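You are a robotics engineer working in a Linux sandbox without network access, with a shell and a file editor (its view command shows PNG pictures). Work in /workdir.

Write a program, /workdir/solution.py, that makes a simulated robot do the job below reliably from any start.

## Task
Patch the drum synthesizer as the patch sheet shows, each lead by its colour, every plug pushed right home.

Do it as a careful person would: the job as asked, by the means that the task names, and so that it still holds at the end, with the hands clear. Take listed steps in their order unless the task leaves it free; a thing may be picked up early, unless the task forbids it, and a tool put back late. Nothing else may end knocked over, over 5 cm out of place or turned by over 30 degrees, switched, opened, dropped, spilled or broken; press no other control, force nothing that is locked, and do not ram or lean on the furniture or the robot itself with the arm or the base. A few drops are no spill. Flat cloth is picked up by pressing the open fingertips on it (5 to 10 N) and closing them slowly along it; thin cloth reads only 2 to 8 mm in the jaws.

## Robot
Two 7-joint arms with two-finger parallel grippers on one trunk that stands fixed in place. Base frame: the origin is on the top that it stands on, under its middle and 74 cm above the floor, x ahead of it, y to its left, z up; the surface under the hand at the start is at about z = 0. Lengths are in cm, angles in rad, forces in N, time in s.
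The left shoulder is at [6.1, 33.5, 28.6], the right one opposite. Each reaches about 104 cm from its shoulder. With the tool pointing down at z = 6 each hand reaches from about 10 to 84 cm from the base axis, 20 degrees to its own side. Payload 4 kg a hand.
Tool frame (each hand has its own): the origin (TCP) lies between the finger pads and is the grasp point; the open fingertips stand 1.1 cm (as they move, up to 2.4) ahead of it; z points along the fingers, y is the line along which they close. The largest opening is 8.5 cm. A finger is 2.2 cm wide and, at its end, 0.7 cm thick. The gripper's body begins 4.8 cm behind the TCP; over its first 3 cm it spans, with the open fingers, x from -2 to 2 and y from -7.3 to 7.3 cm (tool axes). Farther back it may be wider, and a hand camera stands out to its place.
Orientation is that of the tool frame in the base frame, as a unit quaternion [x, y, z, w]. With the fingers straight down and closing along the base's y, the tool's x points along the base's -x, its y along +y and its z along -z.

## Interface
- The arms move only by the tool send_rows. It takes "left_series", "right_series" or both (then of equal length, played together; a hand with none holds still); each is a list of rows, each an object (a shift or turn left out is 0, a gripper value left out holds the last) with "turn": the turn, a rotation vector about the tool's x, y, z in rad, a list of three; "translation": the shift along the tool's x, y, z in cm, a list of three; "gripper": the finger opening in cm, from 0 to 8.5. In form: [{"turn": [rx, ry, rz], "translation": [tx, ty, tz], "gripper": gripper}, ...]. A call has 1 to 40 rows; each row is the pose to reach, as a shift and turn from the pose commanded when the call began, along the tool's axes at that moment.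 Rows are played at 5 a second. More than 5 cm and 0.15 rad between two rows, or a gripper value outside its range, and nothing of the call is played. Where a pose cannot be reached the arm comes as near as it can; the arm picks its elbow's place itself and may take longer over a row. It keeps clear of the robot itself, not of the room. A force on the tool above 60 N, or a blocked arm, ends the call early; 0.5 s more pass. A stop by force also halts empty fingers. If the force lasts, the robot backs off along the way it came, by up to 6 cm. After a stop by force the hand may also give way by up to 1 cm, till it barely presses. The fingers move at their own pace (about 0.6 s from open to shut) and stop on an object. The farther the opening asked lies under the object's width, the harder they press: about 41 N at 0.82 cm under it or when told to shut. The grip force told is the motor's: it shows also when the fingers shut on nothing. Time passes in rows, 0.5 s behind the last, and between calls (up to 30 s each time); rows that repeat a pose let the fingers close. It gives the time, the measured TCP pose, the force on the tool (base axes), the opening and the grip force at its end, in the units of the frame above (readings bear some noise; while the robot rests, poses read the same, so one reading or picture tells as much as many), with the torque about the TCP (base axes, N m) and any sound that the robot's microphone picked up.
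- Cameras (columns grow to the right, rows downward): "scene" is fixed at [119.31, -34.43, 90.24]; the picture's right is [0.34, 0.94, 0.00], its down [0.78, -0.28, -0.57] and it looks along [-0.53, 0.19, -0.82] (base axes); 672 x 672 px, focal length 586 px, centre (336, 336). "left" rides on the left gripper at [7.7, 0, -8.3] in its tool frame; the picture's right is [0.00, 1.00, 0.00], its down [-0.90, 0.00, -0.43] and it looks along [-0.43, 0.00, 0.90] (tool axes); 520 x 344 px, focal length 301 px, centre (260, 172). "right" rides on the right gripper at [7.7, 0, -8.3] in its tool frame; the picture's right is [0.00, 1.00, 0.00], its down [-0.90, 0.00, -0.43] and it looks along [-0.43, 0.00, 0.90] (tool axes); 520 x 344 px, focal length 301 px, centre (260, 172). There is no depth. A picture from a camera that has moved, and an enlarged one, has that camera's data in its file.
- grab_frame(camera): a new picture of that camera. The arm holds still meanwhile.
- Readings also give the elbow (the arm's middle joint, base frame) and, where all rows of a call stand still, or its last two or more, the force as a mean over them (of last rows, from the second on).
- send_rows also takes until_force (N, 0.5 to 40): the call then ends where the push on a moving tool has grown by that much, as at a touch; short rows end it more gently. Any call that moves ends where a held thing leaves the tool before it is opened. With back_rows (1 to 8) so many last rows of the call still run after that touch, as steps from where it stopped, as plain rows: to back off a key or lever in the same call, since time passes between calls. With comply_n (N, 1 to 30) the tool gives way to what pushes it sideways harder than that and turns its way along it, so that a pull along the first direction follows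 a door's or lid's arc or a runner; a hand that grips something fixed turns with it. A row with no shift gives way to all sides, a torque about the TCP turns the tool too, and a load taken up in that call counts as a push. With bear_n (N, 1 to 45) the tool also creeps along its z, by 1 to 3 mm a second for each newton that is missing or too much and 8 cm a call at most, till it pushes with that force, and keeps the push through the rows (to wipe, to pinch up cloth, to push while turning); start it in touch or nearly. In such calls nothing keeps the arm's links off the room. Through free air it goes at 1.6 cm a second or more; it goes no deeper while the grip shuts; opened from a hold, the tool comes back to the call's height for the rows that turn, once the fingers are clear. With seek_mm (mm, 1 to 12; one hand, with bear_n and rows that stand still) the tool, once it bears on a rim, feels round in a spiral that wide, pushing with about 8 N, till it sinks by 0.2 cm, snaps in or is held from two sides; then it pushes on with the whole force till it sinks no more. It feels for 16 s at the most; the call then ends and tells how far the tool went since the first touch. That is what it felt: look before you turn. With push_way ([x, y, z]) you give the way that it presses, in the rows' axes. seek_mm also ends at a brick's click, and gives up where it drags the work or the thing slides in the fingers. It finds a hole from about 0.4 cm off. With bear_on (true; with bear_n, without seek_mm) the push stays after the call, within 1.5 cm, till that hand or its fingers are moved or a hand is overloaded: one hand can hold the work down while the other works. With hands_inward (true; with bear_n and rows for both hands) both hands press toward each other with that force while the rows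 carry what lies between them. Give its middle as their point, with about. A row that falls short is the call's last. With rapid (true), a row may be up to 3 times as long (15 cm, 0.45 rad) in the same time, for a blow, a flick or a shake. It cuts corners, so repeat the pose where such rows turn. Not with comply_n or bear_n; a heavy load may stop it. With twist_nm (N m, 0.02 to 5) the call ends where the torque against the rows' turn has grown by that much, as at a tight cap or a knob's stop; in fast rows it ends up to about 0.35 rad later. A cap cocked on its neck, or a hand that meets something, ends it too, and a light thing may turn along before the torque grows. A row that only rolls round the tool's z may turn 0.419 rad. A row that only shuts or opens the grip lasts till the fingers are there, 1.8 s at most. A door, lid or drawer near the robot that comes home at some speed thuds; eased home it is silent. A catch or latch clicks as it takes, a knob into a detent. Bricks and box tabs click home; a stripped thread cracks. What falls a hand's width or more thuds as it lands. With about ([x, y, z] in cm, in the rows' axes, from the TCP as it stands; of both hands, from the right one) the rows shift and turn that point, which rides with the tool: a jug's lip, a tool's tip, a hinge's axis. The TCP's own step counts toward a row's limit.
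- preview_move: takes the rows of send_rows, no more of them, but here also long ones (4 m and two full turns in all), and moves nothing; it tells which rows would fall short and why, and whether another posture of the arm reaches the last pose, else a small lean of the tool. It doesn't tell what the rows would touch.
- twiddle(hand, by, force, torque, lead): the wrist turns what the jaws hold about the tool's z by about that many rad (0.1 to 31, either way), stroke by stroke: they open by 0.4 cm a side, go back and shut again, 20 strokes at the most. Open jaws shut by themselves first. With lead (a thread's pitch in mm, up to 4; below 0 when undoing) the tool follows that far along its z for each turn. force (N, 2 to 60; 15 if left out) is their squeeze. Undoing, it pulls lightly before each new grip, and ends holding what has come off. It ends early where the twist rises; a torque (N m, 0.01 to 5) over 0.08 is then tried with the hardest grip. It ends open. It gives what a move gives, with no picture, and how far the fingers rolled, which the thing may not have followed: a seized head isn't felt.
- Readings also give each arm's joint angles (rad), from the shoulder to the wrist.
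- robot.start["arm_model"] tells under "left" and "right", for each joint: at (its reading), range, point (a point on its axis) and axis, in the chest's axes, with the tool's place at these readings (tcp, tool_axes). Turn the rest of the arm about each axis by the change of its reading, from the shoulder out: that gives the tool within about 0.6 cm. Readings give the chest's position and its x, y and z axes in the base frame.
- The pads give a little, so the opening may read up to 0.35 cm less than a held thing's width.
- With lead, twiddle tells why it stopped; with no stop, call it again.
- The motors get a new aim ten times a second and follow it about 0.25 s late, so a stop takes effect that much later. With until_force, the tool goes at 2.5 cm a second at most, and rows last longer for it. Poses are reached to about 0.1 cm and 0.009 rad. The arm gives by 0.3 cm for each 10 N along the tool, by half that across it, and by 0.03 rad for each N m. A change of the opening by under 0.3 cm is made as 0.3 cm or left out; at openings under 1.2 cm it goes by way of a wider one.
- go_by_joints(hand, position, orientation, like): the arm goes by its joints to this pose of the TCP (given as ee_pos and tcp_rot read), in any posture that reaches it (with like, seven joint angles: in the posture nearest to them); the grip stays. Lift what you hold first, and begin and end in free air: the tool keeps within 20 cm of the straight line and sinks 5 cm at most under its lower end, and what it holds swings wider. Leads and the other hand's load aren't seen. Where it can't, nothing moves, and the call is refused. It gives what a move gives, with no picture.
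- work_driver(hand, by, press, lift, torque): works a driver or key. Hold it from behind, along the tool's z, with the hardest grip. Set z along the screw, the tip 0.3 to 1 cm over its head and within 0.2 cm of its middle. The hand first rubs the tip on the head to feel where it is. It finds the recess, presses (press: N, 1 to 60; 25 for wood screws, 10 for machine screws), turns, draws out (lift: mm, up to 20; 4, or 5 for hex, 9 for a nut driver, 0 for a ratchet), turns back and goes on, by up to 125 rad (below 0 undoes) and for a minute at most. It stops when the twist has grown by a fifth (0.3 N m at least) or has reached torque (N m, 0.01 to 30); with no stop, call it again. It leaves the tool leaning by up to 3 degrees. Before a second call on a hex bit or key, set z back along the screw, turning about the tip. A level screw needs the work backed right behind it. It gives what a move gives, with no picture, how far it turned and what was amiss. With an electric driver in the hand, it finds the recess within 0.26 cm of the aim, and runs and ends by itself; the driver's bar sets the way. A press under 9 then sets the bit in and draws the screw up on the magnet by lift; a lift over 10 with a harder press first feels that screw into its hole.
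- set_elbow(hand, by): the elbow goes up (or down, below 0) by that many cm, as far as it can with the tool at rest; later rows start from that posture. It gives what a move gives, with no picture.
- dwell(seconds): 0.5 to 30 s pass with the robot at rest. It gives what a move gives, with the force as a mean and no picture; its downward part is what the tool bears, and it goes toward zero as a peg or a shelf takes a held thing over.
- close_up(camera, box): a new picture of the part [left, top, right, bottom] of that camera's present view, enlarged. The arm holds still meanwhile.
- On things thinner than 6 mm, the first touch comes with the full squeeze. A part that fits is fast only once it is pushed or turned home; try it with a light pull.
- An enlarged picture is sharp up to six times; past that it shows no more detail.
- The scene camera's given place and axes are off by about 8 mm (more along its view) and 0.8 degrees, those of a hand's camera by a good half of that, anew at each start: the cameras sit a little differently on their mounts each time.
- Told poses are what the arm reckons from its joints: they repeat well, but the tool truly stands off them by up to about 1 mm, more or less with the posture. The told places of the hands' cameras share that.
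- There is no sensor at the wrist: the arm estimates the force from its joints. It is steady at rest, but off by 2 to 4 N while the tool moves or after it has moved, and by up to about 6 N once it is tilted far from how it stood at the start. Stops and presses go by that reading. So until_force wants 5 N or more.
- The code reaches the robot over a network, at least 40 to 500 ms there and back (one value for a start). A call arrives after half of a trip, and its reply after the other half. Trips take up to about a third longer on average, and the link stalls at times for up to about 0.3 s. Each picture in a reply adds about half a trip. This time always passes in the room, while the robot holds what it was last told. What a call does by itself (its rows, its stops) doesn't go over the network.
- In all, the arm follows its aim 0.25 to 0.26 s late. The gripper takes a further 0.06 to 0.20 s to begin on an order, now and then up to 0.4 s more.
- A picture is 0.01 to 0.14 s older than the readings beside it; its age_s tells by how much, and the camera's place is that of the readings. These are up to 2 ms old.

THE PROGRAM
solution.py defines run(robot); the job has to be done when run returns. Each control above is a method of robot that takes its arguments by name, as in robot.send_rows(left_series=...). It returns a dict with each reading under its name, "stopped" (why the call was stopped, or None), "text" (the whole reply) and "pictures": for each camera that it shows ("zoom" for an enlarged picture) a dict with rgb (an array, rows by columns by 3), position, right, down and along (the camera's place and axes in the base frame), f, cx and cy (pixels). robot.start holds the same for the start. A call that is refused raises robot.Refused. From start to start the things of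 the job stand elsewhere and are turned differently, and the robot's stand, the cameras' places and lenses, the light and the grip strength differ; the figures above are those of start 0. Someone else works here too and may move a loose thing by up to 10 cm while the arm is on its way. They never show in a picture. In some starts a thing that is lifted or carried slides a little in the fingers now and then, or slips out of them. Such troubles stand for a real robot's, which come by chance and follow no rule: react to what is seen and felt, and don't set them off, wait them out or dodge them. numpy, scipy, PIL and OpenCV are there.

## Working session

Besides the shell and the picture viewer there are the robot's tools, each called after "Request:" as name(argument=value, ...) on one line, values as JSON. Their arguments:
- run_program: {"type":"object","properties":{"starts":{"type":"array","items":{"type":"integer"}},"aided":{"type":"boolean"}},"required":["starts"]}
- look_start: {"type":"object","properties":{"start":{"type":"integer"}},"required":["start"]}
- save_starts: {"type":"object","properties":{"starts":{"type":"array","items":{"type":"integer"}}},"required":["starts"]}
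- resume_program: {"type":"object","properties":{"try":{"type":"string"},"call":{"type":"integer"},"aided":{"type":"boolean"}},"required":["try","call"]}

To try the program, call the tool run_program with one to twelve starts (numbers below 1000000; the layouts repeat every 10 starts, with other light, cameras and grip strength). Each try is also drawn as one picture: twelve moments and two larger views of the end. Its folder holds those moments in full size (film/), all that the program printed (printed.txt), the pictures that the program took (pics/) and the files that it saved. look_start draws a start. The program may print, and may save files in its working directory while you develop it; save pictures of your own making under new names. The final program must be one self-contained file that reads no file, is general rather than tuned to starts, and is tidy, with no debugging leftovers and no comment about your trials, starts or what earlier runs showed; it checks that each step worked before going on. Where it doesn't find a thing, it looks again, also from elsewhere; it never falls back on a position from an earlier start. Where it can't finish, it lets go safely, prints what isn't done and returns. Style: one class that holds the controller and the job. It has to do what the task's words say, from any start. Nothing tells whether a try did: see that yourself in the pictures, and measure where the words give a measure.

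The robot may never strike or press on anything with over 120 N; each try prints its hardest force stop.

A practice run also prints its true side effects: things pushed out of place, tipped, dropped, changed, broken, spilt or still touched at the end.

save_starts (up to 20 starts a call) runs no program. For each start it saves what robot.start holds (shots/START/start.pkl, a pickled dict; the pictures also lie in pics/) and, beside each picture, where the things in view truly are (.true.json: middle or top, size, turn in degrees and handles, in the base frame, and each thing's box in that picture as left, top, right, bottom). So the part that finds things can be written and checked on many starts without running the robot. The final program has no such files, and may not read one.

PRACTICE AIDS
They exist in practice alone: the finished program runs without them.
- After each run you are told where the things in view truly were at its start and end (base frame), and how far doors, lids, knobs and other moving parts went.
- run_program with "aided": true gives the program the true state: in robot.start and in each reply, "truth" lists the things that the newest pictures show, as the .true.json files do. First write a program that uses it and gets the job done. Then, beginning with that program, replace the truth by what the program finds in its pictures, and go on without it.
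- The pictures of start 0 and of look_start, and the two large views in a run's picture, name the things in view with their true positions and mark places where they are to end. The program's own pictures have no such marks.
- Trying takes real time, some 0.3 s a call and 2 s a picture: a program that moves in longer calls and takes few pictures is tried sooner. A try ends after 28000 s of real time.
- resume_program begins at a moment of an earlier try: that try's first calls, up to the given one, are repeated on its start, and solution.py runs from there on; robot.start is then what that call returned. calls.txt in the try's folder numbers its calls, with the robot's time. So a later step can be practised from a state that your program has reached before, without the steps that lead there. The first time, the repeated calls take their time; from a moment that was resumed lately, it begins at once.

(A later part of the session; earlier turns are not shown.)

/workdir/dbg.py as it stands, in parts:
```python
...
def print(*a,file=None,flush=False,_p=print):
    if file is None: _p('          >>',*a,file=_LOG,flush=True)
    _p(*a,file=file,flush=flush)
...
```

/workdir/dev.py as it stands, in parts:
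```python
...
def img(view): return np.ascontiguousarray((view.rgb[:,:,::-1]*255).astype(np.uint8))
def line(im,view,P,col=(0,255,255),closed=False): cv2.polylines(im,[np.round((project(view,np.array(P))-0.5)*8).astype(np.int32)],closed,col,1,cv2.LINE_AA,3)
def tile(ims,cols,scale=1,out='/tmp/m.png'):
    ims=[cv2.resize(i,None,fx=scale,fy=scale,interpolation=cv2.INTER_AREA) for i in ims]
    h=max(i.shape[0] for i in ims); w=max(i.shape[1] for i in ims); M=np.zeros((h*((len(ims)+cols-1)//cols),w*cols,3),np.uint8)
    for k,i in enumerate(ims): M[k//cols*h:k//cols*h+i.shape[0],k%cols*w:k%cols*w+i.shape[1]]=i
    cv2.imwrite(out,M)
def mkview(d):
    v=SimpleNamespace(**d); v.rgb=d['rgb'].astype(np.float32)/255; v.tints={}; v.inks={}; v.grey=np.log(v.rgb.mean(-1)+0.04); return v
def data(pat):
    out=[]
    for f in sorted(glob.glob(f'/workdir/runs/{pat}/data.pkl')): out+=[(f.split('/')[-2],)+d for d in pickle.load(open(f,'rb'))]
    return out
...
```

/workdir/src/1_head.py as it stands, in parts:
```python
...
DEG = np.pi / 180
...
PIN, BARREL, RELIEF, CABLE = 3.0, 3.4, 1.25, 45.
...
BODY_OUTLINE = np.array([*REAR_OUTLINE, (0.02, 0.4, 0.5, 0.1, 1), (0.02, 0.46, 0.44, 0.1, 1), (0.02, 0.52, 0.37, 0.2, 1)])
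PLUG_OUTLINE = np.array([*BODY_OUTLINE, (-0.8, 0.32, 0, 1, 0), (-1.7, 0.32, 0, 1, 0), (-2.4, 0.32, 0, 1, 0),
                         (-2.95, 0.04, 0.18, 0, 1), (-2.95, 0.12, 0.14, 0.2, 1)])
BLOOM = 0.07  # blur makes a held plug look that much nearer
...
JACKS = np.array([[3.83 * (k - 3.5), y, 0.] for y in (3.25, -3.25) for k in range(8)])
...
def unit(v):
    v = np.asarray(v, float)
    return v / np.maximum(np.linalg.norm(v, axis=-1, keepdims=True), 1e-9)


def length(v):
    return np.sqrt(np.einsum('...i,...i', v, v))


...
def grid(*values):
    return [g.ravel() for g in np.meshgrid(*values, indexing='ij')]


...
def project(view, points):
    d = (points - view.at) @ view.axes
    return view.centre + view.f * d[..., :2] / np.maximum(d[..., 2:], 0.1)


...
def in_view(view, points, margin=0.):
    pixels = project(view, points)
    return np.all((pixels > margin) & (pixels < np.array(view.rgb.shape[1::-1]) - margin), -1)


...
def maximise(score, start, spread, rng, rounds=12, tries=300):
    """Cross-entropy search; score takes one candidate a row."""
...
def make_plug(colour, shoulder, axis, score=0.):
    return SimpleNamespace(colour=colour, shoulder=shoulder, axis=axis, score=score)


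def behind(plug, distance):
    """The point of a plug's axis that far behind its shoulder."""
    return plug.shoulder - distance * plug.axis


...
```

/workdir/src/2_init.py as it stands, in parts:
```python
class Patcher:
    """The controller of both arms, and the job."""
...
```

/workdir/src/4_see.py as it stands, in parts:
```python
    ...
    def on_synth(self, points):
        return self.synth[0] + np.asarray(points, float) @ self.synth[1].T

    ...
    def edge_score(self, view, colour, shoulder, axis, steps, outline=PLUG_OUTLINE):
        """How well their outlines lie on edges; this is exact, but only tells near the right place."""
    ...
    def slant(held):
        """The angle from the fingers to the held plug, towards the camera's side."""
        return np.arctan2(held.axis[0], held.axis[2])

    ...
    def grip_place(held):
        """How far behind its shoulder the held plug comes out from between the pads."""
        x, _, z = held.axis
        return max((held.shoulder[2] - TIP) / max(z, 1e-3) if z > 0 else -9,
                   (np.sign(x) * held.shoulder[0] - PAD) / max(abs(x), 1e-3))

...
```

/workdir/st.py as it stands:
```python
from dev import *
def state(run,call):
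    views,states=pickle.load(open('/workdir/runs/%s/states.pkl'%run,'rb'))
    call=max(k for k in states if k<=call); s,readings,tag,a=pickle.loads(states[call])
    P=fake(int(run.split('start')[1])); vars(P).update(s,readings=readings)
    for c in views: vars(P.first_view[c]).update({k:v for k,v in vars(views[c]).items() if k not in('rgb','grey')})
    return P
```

```bash
cd /workdir && cat dev.py | head -60; cat > t41.py <<'E'
from st import *
import sys
tiles=[]
for r,calls in (('032_start61',(557,562,737,741)),('032_start68',None)):
    D=[d for d in data(r) if d[1]=='held']; C=[int(l.split()[0]) for l in open(f'runs/{r}/log.txt') if '  held b' in l]
    print(r,len(D),len(C),[ (c,round(Patcher.slant(d[3])/DEG)) for c,d in zip(C,D) if (230<c<300 or 480<c<500 or 640<c<670)])
E
timeout 300 python3 t41.py; sed -n '/def edge_score/,/^    def /p' src/4_see.py
```

```text
import sys,json,glob,pickle,time,cv2,numpy as np
sys.path.insert(0,'/workdir')
import solution as S
from solution import *
np.set_printoptions(precision=2,suppress=True,linewidth=170)
def raw(f):
    d=json.load(open(f.replace('.png','.json'))); d['rgb']=cv2.imread(f)[:,:,::-1].copy(); return d
def fake(s):
    class R:
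        class Refused(Exception): pass
    R.start=pickle.load(open(f'/workdir/shots/{s%20}/start.pkl','rb')); return Patcher(R)
def truth(s):
    T={}
    for k in (s%10,s%10+10):
        for c in ('scene','left','right'):
            for t in json.load(open(f'/workdir/shots/{k}/pics/000_{c}.true.json'))['things']:
                if 'plug' in t['name']: T[(t['name'].split()[0],tuple(np.round(t['centre'],0)))]=t
    return [SimpleNamespace(colour=k[0],axis=heading((t['yaw']-90)*DEG),shoulder=np.array(t['centre'])+0.8*heading((t['yaw']-90)*DEG),score=1) for k,t in T.items()]
def img(view): return np.ascontiguousarray((view.rgb[:,:,::-1]*255).astype(np.uint8))
def line(im,view,P,col=(0,255,255),closed=False): cv2.polylines(im,[np.round((project(view,np.array(P))-0.5)*8).astype(np.int32)],closed,col,1,cv2.LINE_AA,3)
def tile(ims,cols,scale=1,out='/tmp/m.png'):
    ims=[cv2.resize(i,None,fx=scale,fy=scale,interpolation=cv2.INTER_AREA) for i in ims]
    h=max(i.shape[0] for i in ims); w=max(i.shape[1] for i in ims); M=np.zeros((h*((len(ims)+cols-1)//cols),w*cols,3),np.uint8)
    for k,i in enumerate(ims): M[k//cols*h:k//cols*h+i.shape[0],k%cols*w:k%cols*w+i.shape[1]]=i
    cv2.imwrite(out,M)
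def mkview(d):
    v=SimpleNamespace(**d); v.rgb=d['rgb'].astype(np.float32)/255; v.tints={}; v.inks={}; v.grey=np.log(v.rgb.mean(-1)+0.04); return v
def data(pat):
    out=[]
    for f in sorted(glob.glob(f'/workdir/runs/{pat}/data.pkl')): out+=[(f.split('/')[-2],)+d for d in pickle.load(open(f,'rb'))]
    return out
def strip(v,p,image=None,scale=40):
    ray=unit(p.shoulder-v.at); side=unit(np.cross(p.axis,ray))
    return flatten(v,v.rgb if image is None else image,behind(p,1.0),side,-p.axis,(3.5,9.5),scale)
032_start61 75 75 [(255, 50), (257, 48), (269, 20), (273, 11), (278, 37), (288, 21), (292, 19), (481, 26), (491, 25), (495, 35), (643, 50), (645, 49), (656, 19), (661, 10), (666, 8)]
032_start68 53 53 [(231, 54), (243, 16), (248, 20), (272, 62), (274, 62), (284, 19), (290, 27), (295, 4), (485, 24), (490, 25)]
    def edge_score(self, view, colour, shoulder, axis, steps, outline=PLUG_OUTLINE):
        """How well their outlines lie on edges; this is exact, but only tells near the right place."""
        if colour not in view.inks:
            rgb = blur(view.rgb, 0.6)
            weights = [0, 0, 0.1] if colour == 'white' else np.cos((HUES[colour] - np.array([0, 120, 240])) * DEG)
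            view.inks[colour] = np.dstack([rgb @ np.float32(weights), np.log(rgb + 0.06)])
        jumps = self.contrast(view, view.inks[colour], outline, shoulder, axis, steps)
        ink, edge = jumps[..., 0], length(jumps[..., 1:])
        on_body = np.resize(outline[:, 0] > 0, ink.shape[1])
        return (0.65 * edge / (edge + 0.35) + 0.35 * on_body * ink / (abs(ink) + 0.1)).mean(1)

    def support(self, points):
```

```bash
cd /workdir && cat > t41.py <<'E'
from st import *
def outl(im,v,pose,h,col):
    p,R=pose; sh,ax=p+R@h.shoulder,R@h.axis; side=R[:,1]
    line(im,v,[sh-3.4*ax+.7*side,sh+.7*side,sh+.32*side,sh+3*ax+.3*side,sh+3*ax-.3*side,sh-.32*side,sh-.7*side,sh-3.4*ax-.7*side],col)
T=[]
for r,calls in (('032_start61',(269,273,491,495,557,562,656,661,737,741)),('032_start68',(284,290))):
    D=[d for d in data(r) if d[1]=='held']; C=[int(l.split()[0]) for l in open(f'runs/{r}/log.txt') if '  held b' in l]
    for c,d in zip(C,D):
        if c in calls:
            v=mkview(d[5]); im=img(v); outl(im,v,d[6],d[3],(255,0,255)); 
            w=im.shape[1]; im=im[:,w//2-120:w//2+120].copy()
            cv2.putText(im,'%d b%.0f s%.2f'%(c,Patcher.slant(d[3])/DEG,Patcher.grip_place(d[3])),(3,14),0,0.5,(0,255,255),1); T.append(im)
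tile(T,6,1.3)
E
timeout 300 python3 t41.py
```

```text
(no output)
```

View /tmp/m.png

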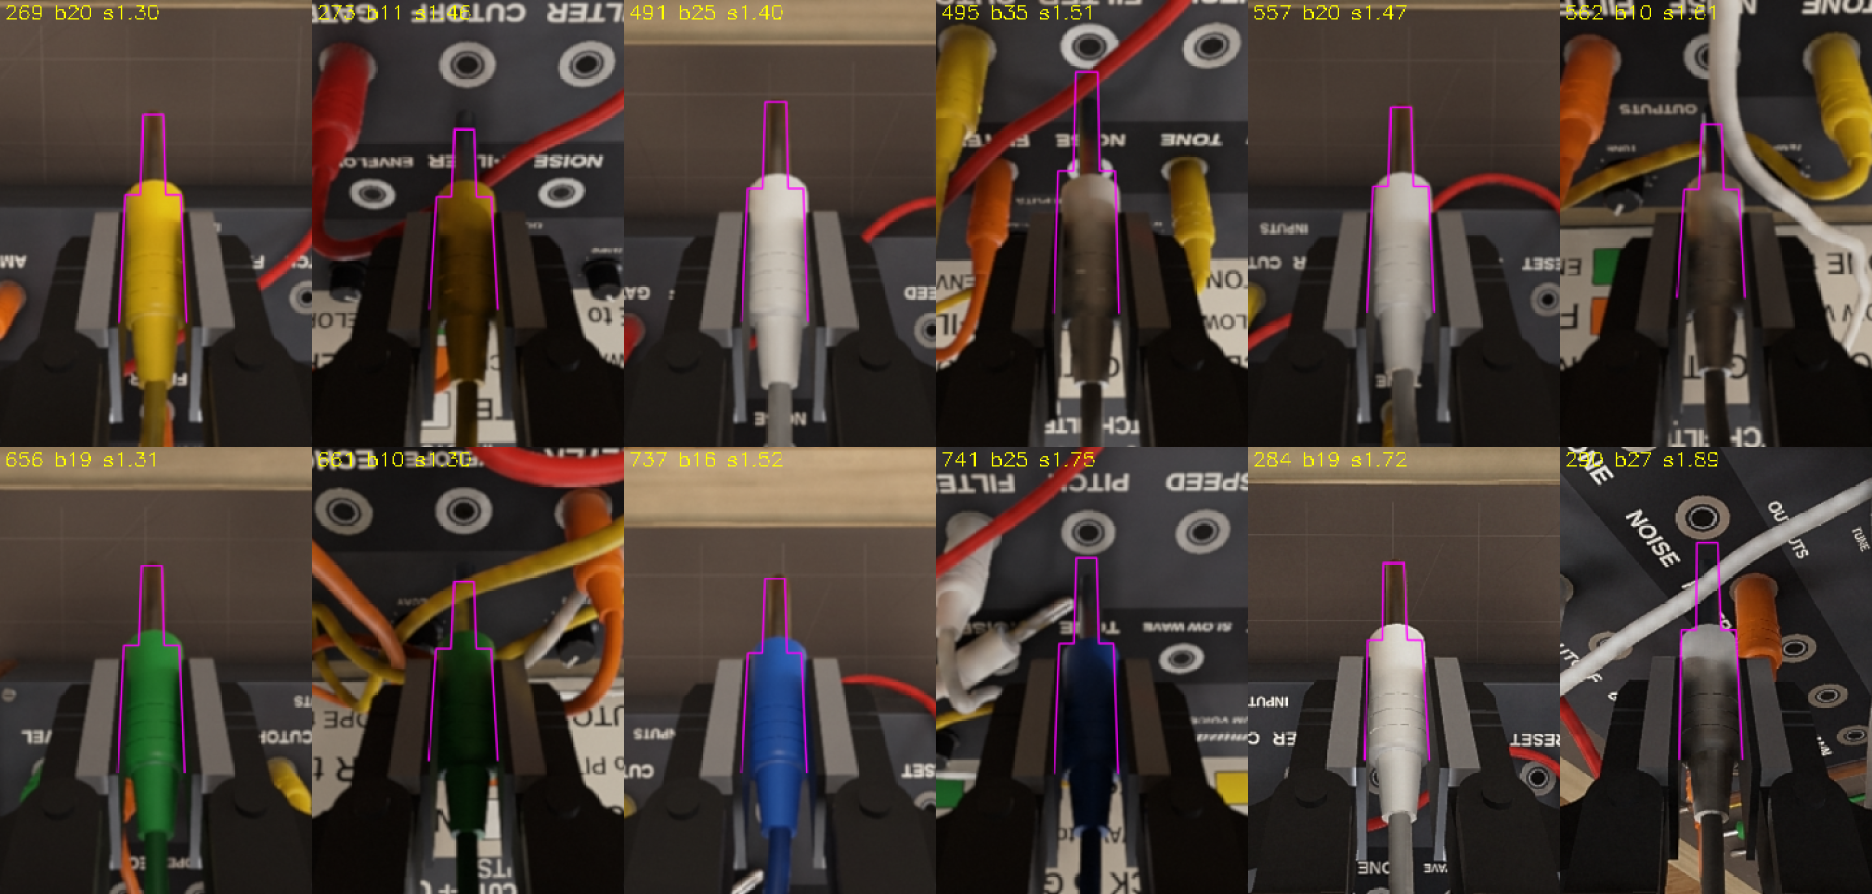

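```bash
cd /workdir; ls runs | sed 's/_start.*//' | uniq -c | tail -16; sed -n '/def contrast/,/^    def plug_score/p' src/4_see.py; cat > t42.py <<'E'
from st import *
import re
out=[]
for f in sorted(glob.glob('runs/02[0-4]_*/log.txt')+glob.glob('runs/032_*/log.txt')):
    r=f.split('/')[1]
    try: D=[d for d in data(r) if d[1]=='held']
    except Exception as e: print(r,e); continue
    L=open(f).read().splitlines(); I=[i for i,l in enumerate(L) if '  held b' in l]
    for k in range(1,min(len(D),len(I))):
        mid=' '.join(L[I[k-1]+1:I[k]])
        if ' insert ' in mid and 'bear' not in mid and '=====' not in mid:
            nxt=' '.join(L[I[k]+1:I[k]+3]); m=re.search(r'touch 6 +tip (-?[\d.]+)',nxt)
            res='in' if (m and float(m[1])<-0.9) or (not m and 'bear20' in nxt) else 'none' if not m else 'seek' if re.search(r'bear15.*tip -[12]\.[5-9]|bear15.*tip -2',nxt) else 'miss'
            out.append((r,int(L[I[k]].split()[0]),res,D[k-1][3:],D[k][3:]))
    del D
import collections; print(len(out),collections.Counter(o[2] for o in out),sum(o[4][1] is not None for o in out))
pickle.dump(out,open('/tmp/pairs.pkl','wb'))
E
timeout 550 python3 t42.py; ls -la /tmp/pairs.pkl
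```

```text
      1 017
      1 018
      4 019
      4 020
      1 021
      1 022
      4 023
     10 024
      1 025
      1 026
      1 027
      1 028
      1 029
      1 030
      1 031
     10 032
    def contrast(view, image, outline, shoulder, axis, steps):
        """Inside less outside, at each step across each point of the outlines of plugs."""
        ray = unit(shoulder - 1.6 * axis - view.at)
        side, ahead = unit(np.cross(axis, ray)), unit(axis - ray * dot(axis, ray))
        bulge = np.cross(side, axis)
        bulge *= np.sign(dot(bulge, ahead))
        s, r, b, out, on = np.vstack([outline, outline * [1, -1, 1, -1, 1]]).T[..., None]
        points = shoulder[:, None] - s * axis[:, None] + r * side[:, None] + b * bulge[:, None]
        pixels = project(view, points)
        across = 10 * (project(view, points + 0.1 * (out * side[:, None] + on * ahead[:, None])) - pixels)
        differences = [sample(image, pixels - step * across) - sample(image, pixels + step * across) for step in steps]
        differences = np.hstack(differences)
        return (differences.T * np.tile(in_view(view, points), len(steps)).T).T

    def plug_score(self, view, colour, shoulder, axis, steps=(0.15, 0.3)):
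368 Counter({'in': 229, 'seek': 78, 'miss': 48, 'none': 13}) 90
-rw-r--r-- 1 agent agent 395466861 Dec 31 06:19 /tmp/pairs.pkl
```

```bash
cd /workdir && cat > t43.py <<'E'
from st import *
pairs=pickle.load(open('/tmp/pairs.pkl','rb')); P=state('032_start60',100)
def fit(view,pose,expected,outline,sig,k,wide):
    p,R=pose; slant,place=P.slant(expected),P.grip_place(expected); pinch=behind(expected,place)
    def unpack(x):
        axis = np.stack([np.sin(x[:, 0]), 0 * x[:, 0], np.cos(x[:, 0])], -1)
        return pinch + x[:, 1:2] * axis + x[:, 2:3] * np.cross([0, 1, 0], axis) + x[:, 3:] * [0, 1, 0], axis
    def score(x, steps):
        shoulder, axis = unpack(x)
        doubt = np.hypot(length((x - [slant, place, 0, 0]) / sig), 1)
        return P.edge_score(view, expected.colour, p + shoulder @ R.T, axis @ R.T, steps, outline) - k * doubt
    x = np.column_stack(grid(slant + np.arange(-36, 37, 4) * DEG, place + np.arange(-1, 1.1, 0.1), [0], [0]))
    x = x[score(x, (0.08, 0.16)).argmax()]
    x, value = maximise(lambda x: score(x, (0.03, 0.06, 0.12)), x, [0.07, 0.1, sig[2], 0.05], P.rng, 8, 150)
    (shoulder,), (axis,) = unpack(x[None])
    shoulder = shoulder + BLOOM * unit(shoulder - P.mount[P.hand][0])
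    return make_plug(expected.colour, shoulder * [1, 0, 1], axis, value)
res=[]
for r,c,kind,(h1,t1,v1,p1),(h2,t2,v2,p2) in pairs:
    if not -0.1<P.slant(h1)<1.1: continue
    v1,v2=mkview(v1),mkview(v2); n=np.cross([0,1,0],h1.axis); side=lambda h:behind(h,-PIN)@n
    row=dict(r=r,c=c,kind=kind,col=h1.colour,A=side(h2)-side(h1),true=np.nan if t2 is None or t1 is None else side(t2)-side(t1),e1=np.nan if t1 is None else side(h1)-side(t1),sc1=h1.score,sc2=h2.score)
    for name,outline,sig,k in (('body',BODY_OUTLINE,[.15,.4,.1,.3],.022),('tight',PLUG_OUTLINE,[.06,.2,.1,.3],.022),('btight',BODY_OUTLINE,[.1,.2,.05,.3],.022)):
        a,b=fit(v1,p1,h1,outline,sig,k,0),fit(v2,p2,h1,outline,sig,k,0)
        row[name]=side(b)-side(h1); row[name+'D']=side(b)-side(a)
    res.append(row)
pickle.dump(res,open('/tmp/res.pkl','wb'))
E
timeout 570 python3 t43.py; cat > t44.py <<'E'
import pickle,numpy as np
res=pickle.load(open('/tmp/res.pkl','rb')); K=[k for k in res[0] if k not in('r','c','kind','col','true','e1','sc1','sc2')]
g=lambda k,S:np.array([x[k] for x in S])
S=[x for x in res if np.isfinite(x['true']) and abs(x['true'])<3 and abs(x['e1'])<1]; print(len(res),len(S),'true change pct',np.percentile(g('true',S),[5,25,50,75,95]).round(2),'e1',np.percentile(g('e1',S),[5,25,50,75,95]).round(2))
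for k in K: e=abs(g(k,S)-g('true',S)); print('%8s'%k,'aided |err| 50/90/max',np.percentile(e,[50,90,100]).round(2),end='   '); U=[x for x in res if x['kind']=='in']; e=abs(g(k,U)-g('A',U)); print('vs A when in',np.percentile(e,[50,90,97]).round(2))
for x in res:
    if x['kind']=='miss' and x['r'][:3] in('024','032') or abs(x['A'])>0.6 and x['r'][:3] in('024','032'): print(x['r'],x['c'],x['kind'],x['col'],' '.join('%s %.2f'%(k,x[k]) for k in K),'sc %.2f %.2f'%(x['sc1'],x['sc2']))
E
python3 t44.py
```

```text
368 86 true change pct [-0.25 -0.05  0.03  0.14  0.32] e1 [-0.21 -0.11  0.04  0.17  0.24]
       A aided |err| 50/90/max [0.1  0.32 1.02]   vs A when in [0. 0. 0.]
    body aided |err| 50/90/max [0.17 0.48 1.33]   vs A when in [0.1  0.36 0.59]
   bodyD aided |err| 50/90/max [0.16 0.41 1.37]   vs A when in [0.08 0.33 0.52]
   tight aided |err| 50/90/max [0.09 0.28 1.24]   vs A when in [0.02 0.06 0.11]
  tightD aided |err| 50/90/max [0.07 0.28 1.29]   vs A when in [0.03 0.07 0.11]
  btight aided |err| 50/90/max [0.15 0.36 1.31]   vs A when in [0.08 0.28 0.45]
 btightD aided |err| 50/90/max [0.12 0.37 1.36]   vs A when in [0.07 0.25 0.38]
024_start50 93 miss yellow A 0.47 body -0.38 bodyD -0.19 tight 0.07 tightD 0.08 btight -0.34 btightD -0.13 sc 0.61 0.52
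024_start51 439 miss white A -0.50 body -0.44 bodyD -0.35 tight -0.22 tightD -0.19 btight -0.42 btightD -0.33 sc 0.48 0.42
024_start51 458 miss white A -0.68 body -0.44 bodyD -0.47 tight 0.05 tightD 0.06 btight -0.35 btightD -0.37 sc 0.49 0.41
024_start51 601 miss green A -0.05 body 0.05 bodyD 0.05 tight -0.04 tightD -0.01 btight 0.03 btightD 0.06 sc 0.46 0.49
024_start51 687 miss blue A 0.71 body 0.75 bodyD 0.71 tight -0.26 tightD -0.23 btight 0.14 btightD 0.10 sc 0.51 0.49
024_start52 381 none blue A 1.42 body 0.99 bodyD 1.10 tight 0.02 tightD 0.05 btight 0.82 btightD 0.93 sc 0.52 0.53
024_start53 540 miss blue A -0.08 body -0.27 bodyD -0.20 tight -0.02 tightD 0.02 btight -0.33 btightD -0.25 sc 0.55 0.55
024_start54 533 miss yellow A 0.49 body 0.01 bodyD 0.24 tight 0.28 tightD 0.29 btight -0.04 btightD 0.16 sc 0.58 0.53
024_start55 395 miss yellow A -0.48 body -0.01 bodyD 0.01 tight -0.11 tightD -0.09 btight -0.09 btightD -0.00 sc 0.59 0.43
024_start55 535 miss orange A -0.02 body -0.10 bodyD -0.06 tight -0.05 tightD -0.02 btight -0.09 btightD -0.06 sc 0.56 0.49
024_start55 1337 miss green A 0.08 body -0.41 bodyD -0.34 tight 0.06 tightD 0.10 btight -0.42 btightD -0.36 sc 0.44 0.43
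024_start56 538 miss blue A 0.50 body 0.54 bodyD 0.71 tight 0.25 tightD 0.28 btight 0.52 btightD 0.67 sc 0.55 0.49
024_start58 275 miss orange A -0.42 body 0.53 bodyD 0.46 tight -0.00 tightD 0.03 btight 0.48 btightD 0.43 sc 0.57 0.45
024_start58 711 miss white A -0.77 body -0.40 bodyD -0.47 tight 0.10 tightD 0.13 btight -0.40 btightD -0.47 sc 0.48 0.40
024_start59 388 none white A 1.16 body -0.03 bodyD -0.04 tight -0.01 tightD 0.03 btight -0.03 btightD -0.03 sc 0.50 0.39
024_start59 447 miss white A -0.02 body 0.09 bodyD 0.01 tight -0.04 tightD 0.00 btight 0.09 btightD 0.04 sc 0.47 0.39
032_start61 273 miss yellow A -0.67 body -0.63 bodyD -0.64 tight -0.65 tightD -0.63 btight -0.45 btightD -0.45 sc 0.56 0.47
032_start61 403 miss white A 0.20 body -0.28 bodyD 0.04 tight -0.02 tightD 0.02 btight -0.30 btightD -0.11 sc 0.44 0.40
032_start61 495 miss white A 1.00 body 0.23 bodyD 0.13 tight -0.16 tightD -0.14 btight -0.56 btightD -0.64 sc 0.47 0.40
032_start61 562 miss white A -0.78 body -0.37 bodyD -0.16 tight -0.30 tightD -0.26 btight -0.30 btightD -0.11 sc 0.44 0.38
032_start61 661 miss green A -0.59 body -0.41 bodyD -0.44 tight 0.01 tightD 0.04 btight -0.37 btightD -0.39 sc 0.47 0.42
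032_start61 690 miss green A -0.75 body -0.35 bodyD -0.49 tight -0.46 tightD -0.43 btight -0.28 btightD -0.38 sc 0.48 0.44
032_start61 741 miss blue A 0.63 body 0.57 bodyD 0.51 tight -0.04 tightD -0.02 btight 0.55 btightD 0.50 sc 0.51 0.48
032_start62 382 none yellow A 1.94 body -0.02 bodyD 0.08 tight 0.01 tightD 0.06 btight -0.04 btightD 0.05 sc 0.59 0.44
032_start62 769 seek white A 0.74 body -0.14 bodyD -0.25 tight -0.12 tightD -0.16 btight -0.13 btightD -0.23 sc 0.48 0.36
032_start63 233 in orange A 0.93 body 0.80 bodyD 0.58 tight 0.89 tightD 0.91 btight 0.58 btightD 0.39 sc 0.60 0.51
032_start63 534 miss green A 0.10 body 0.27 bodyD 0.04 tight 0.09 tightD 0.11 btight 0.21 btightD 0.06 sc 0.52 0.52
032_start63 578 miss green A 0.51 body 0.38 bodyD 0.19 tight 0.08 tightD 0.10 btight 0.35 btightD 0.20 sc 0.55 0.51
032_start64 674 in blue A 1.23 body 0.21 bodyD 0.10 tight 0.04 tightD 0.03 btight 0.19 btightD 0.15 sc 0.48 0.46
032_start64 792 seek blue A -0.60 body 0.10 bodyD 0.20 tight -0.62 tightD -0.61 btight -0.39 btightD -0.30 sc 0.55 0.55
032_start66 242 miss white A -0.44 body -0.04 bodyD -0.03 tight -0.11 tightD -0.06 btight -0.07 btightD -0.06 sc 0.44 0.36
032_start68 290 miss white A 0.86 body -0.15 bodyD -0.21 tight -0.04 tightD -0.01 btight -0.15 btightD -0.19 sc 0.48 0.39
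```

```bash
cd /workdir && python3 - <<'E'
s=open('t43.py').read()
s=s.replace("(('body',BODY_OUTLINE,[.15,.4,.1,.3],.022),('tight',PLUG_OUTLINE,[.06,.2,.1,.3],.022),('btight',BODY_OUTLINE,[.1,.2,.05,.3],.022))",
"(('t6',PLUG_OUTLINE,[.06,.2,.1,.3],.022),('t45',PLUG_OUTLINE,[.045,.2,.07,.3],.022),('t3',PLUG_OUTLINE,[.03,.2,.05,.3],.022),('t2',PLUG_OUTLINE,[.02,.2,.04,.3],.022))")
s=s.replace("a,b=fit(v1,p1,h1,outline,sig,k,0),fit(v2,p2,h1,outline,sig,k,0)","b=fit(v2,p2,h1,outline,sig,k,0)").replace("; row[name+'D']=side(b)-side(a)","")
open('t43.py','w').write(s)
E
timeout 570 python3 t43.py; python3 t44.py | cut -c1-110; python3 - <<'E'
import pickle,numpy as np
res=pickle.load(open('/tmp/res.pkl','rb'))
for k in ('t6','t45','t3','t2'): print(k,[(x['r'][:3],x['r'][-2:],x['c'],round(x['A'],2),round(x[k],2)) for x in res if x['kind']=='in' and abs(x[k]-x['A'])>0.22])
E
```

```text
368 86 true change pct [-0.25 -0.05  0.03  0.14  0.32] e1 [-0.21 -0.11  0.04  0.17  0.24]
       A aided |err| 50/90/max [0.1  0.32 1.02]   vs A when in [0. 0. 0.]
      t6 aided |err| 50/90/max [0.1  0.27 1.23]   vs A when in [0.02 0.07 0.12]
     t45 aided |err| 50/90/max [0.1  0.28 1.24]   vs A when in [0.02 0.1  0.2 ]
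      t3 aided |err| 50/90/max [0.12 0.28 1.08]   vs A when in [0.03 0.17 0.34]
      t2 aided |err| 50/90/max [0.12 0.31 1.07]   vs A when in [0.05 0.19 0.37]
024_start50 93 miss yellow A 0.47 t6 0.07 t45 0.06 t3 -0.00 t2 -0.05 sc 0.61 0.52
024_start51 439 miss white A -0.50 t6 -0.22 t45 -0.22 t3 -0.17 t2 -0.00 sc 0.48 0.42
024_start51 458 miss white A -0.68 t6 0.03 t45 0.03 t3 0.00 t2 0.01 sc 0.49 0.41
024_start51 601 miss green A -0.05 t6 -0.03 t45 -0.03 t3 -0.03 t2 -0.03 sc 0.46 0.49
024_start51 687 miss blue A 0.71 t6 -0.26 t45 -0.20 t3 -0.01 t2 -0.06 sc 0.51 0.49
024_start52 381 none blue A 1.42 t6 0.00 t45 0.00 t3 -0.05 t2 -0.05 sc 0.52 0.53
024_start53 540 miss blue A -0.08 t6 -0.01 t45 -0.08 t3 -0.07 t2 -0.07 sc 0.55 0.55
024_start54 533 miss yellow A 0.49 t6 0.26 t45 0.25 t3 -0.02 t2 -0.04 sc 0.58 0.53
024_start55 395 miss yellow A -0.48 t6 -0.12 t45 -0.12 t3 -0.11 t2 -0.10 sc 0.59 0.43
024_start55 535 miss orange A -0.02 t6 -0.03 t45 -0.02 t3 -0.02 t2 -0.03 sc 0.56 0.49
024_start55 1337 miss green A 0.08 t6 0.07 t45 0.05 t3 0.02 t2 0.01 sc 0.44 0.43
024_start56 538 miss blue A 0.50 t6 0.25 t45 0.23 t3 0.22 t2 0.06 sc 0.55 0.49
024_start58 275 miss orange A -0.42 t6 -0.35 t45 -0.01 t3 -0.03 t2 -0.04 sc 0.57 0.45
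024_start58 711 miss white A -0.77 t6 0.10 t45 0.08 t3 0.07 t2 0.04 sc 0.48 0.40
024_start59 388 none white A 1.16 t6 0.00 t45 -0.00 t3 -0.01 t2 -0.06 sc 0.50 0.39
024_start59 447 miss white A -0.02 t6 -0.05 t45 -0.05 t3 -0.05 t2 -0.05 sc 0.47 0.39
032_start61 273 miss yellow A -0.67 t6 -0.66 t45 -0.08 t3 -0.06 t2 -0.06 sc 0.56 0.47
032_start61 403 miss white A 0.20 t6 -0.02 t45 -0.02 t3 -0.03 t2 -0.04 sc 0.44 0.40
032_start61 495 miss white A 1.00 t6 -0.16 t45 -0.15 t3 -0.13 t2 -0.12 sc 0.47 0.40
032_start61 562 miss white A -0.78 t6 -0.30 t45 -0.28 t3 -0.10 t2 -0.07 sc 0.44 0.38
032_start61 661 miss green A -0.59 t6 -0.01 t45 -0.01 t3 -0.02 t2 -0.03 sc 0.47 0.42
032_start61 690 miss green A -0.75 t6 -0.46 t45 -0.10 t3 -0.11 t2 -0.09 sc 0.48 0.44
032_start61 741 miss blue A 0.63 t6 -0.06 t45 -0.04 t3 -0.04 t2 -0.05 sc 0.51 0.48
032_start62 382 none yellow A 1.94 t6 0.02 t45 0.00 t3 -0.00 t2 -0.02 sc 0.59 0.44
032_start62 769 seek white A 0.74 t6 -0.12 t45 -0.11 t3 -0.09 t2 -0.07 sc 0.48 0.36
032_start63 233 in orange A 0.93 t6 0.90 t45 0.10 t3 0.09 t2 -0.05 sc 0.60 0.51
032_start63 534 miss green A 0.10 t6 0.08 t45 0.07 t3 0.06 t2 0.03 sc 0.52 0.52
032_start63 578 miss green A 0.51 t6 -0.01 t45 -0.01 t3 -0.02 t2 -0.03 sc 0.55 0.51
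032_start64 674 in blue A 1.23 t6 0.05 t45 -0.05 t3 -0.04 t2 -0.06 sc 0.48 0.46
032_start64 792 seek blue A -0.60 t6 -0.63 t45 -0.63 t3 -0.03 t2 -0.03 sc 0.55 0.55
032_start66 242 miss white A -0.44 t6 -0.13 t45 -0.11 t3 -0.10 t2 -0.09 sc 0.44 0.36
032_start68 290 miss white A 0.86 t6 -0.03 t45 -0.04 t3 -0.04 t2 -0.05 sc 0.48 0.39
t6 [('032', '64', 674, np.float64(1.23), np.float64(0.05))]
t45 [('020', '31', 425, np.float64(0.33), np.float64(-0.02)), ('032', '63', 233, np.float64(0.93), np.float64(0.1)), ('032', '64', 674, np.float64(1.23), np.float64(-0.05)), ('032', '65', 483, np.float64(0.5), np.float64(0.18)), ('032', '68', 577, np.float64(0.27), np.float64(-0.22))]
t3 [('020', '31', 425, np.float64(0.33), np.float64(-0.01)), ('023', '42', 180, np.float64(0.39), np.float64(0.05)), ('024', '53', 317, np.float64(0.25), np.float64(-0.01)), ('024', '54', 154, np.float64(0.21), np.float64(-0.03)), ('024', '57', 371, np.float64(0.22), np.float64(-0.04)), ('032', '63', 233, np.float64(0.93), np.float64(0.09)), ('032', '64', 469, np.float64(0.25), np.float64(0.01)), ('032', '64', 674, np.float64(1.23), np.float64(-0.04)), ('032', '64', 834, np.float64(0.25), np.float64(-0.06)), ('032', '65', 483, np.float64(0.5), np.float64(-0.14)), ('032', '66', 467, np.float64(0.33), np.float64(-0.02)), ('032', '67', 422, np.float64(0.26), np.float64(0.01)), ('032', '68', 402, np.float64(0.28), np.float64(-0.02)), ('032', '68', 577, np.float64(0.27), np.float64(-0.19)), ('032', '69', 51, np.float64(0.35), np.float64(-0.07))]
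t2 [('020', '30', 472, np.float64(0.32), np.float64(0.01)), ('020', '31', 425, np.float64(0.33), np.float64(-0.04)), ('023', '42', 180, np.float64(0.39), np.float64(-0.04)), ('024', '53', 317, np.float64(0.25), np.float64(-0.05)), ('024', '54', 92, np.float64(0.21), np.float64(-0.03)), ('024', '54', 154, np.float64(0.21), np.float64(-0.03)), ('024', '57', 371, np.float64(0.22), np.float64(-0.05)), ('024', '58', 533, np.float64(-0.34), np.float64(-0.09)), ('032', '63', 92, np.float64(0.25), np.float64(-0.05)), ('032', '63', 233, np.float64(0.93), np.float64(-0.05)), ('032', '64', 469, np.float64(0.25), np.float64(-0.02)), ('032', '64', 674, np.float64(1.23), np.float64(-0.06)), ('032', '64', 834, np.float64(0.25), np.float64(-0.06)), ('032', '65', 483, np.float64(0.5), np.float64(-0.07)), ('032', '66', 100, np.float64(0.22), np.float64(-0.01)), ('032', '66', 467, np.float64(0.33), np.float64(-0.04)), ('032', '67', 422, np.float64(0.26), np.float64(0.0)), ('032', '68', 248, np.float64(0.3), np.float64(-0.01)), ('032', '68', 402, np.float64(0.28), np.float64(-0.03)), ('032', '68', 577, np.float64(0.27), np.float64(-0.1)), ('032', '69', 51, np.float64(0.35), np.float64(-0.07))]
```

```bash
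cd /workdir && rm /tmp/pairs.pkl; cat > t45.py <<'E'
from st import *
T=[]
for r,j in (('032_start65',12),('024_start56',12)):
    d=[d for d in data(r) if d[1]=='inspect'][-1]; P=state(r,9999); P.synth=d[6][0]; at=P.on_synth(JACKS[j]); n=0
    for v in d[5]:
        v=mkview(v)
        if in_view(v,at,70) and n<6:
            u=project(v,at).astype(int); im=img(v)[max(u[1]-110,0):u[1]+70,u[0]-70:u[0]+70].copy(); T.append(im); n+=1
    T+= [np.zeros((180,140,3),np.uint8)]*(6-n)
tile(T,6,2)
E
timeout 300 python3 t45.py
```

```text
(no output)
```

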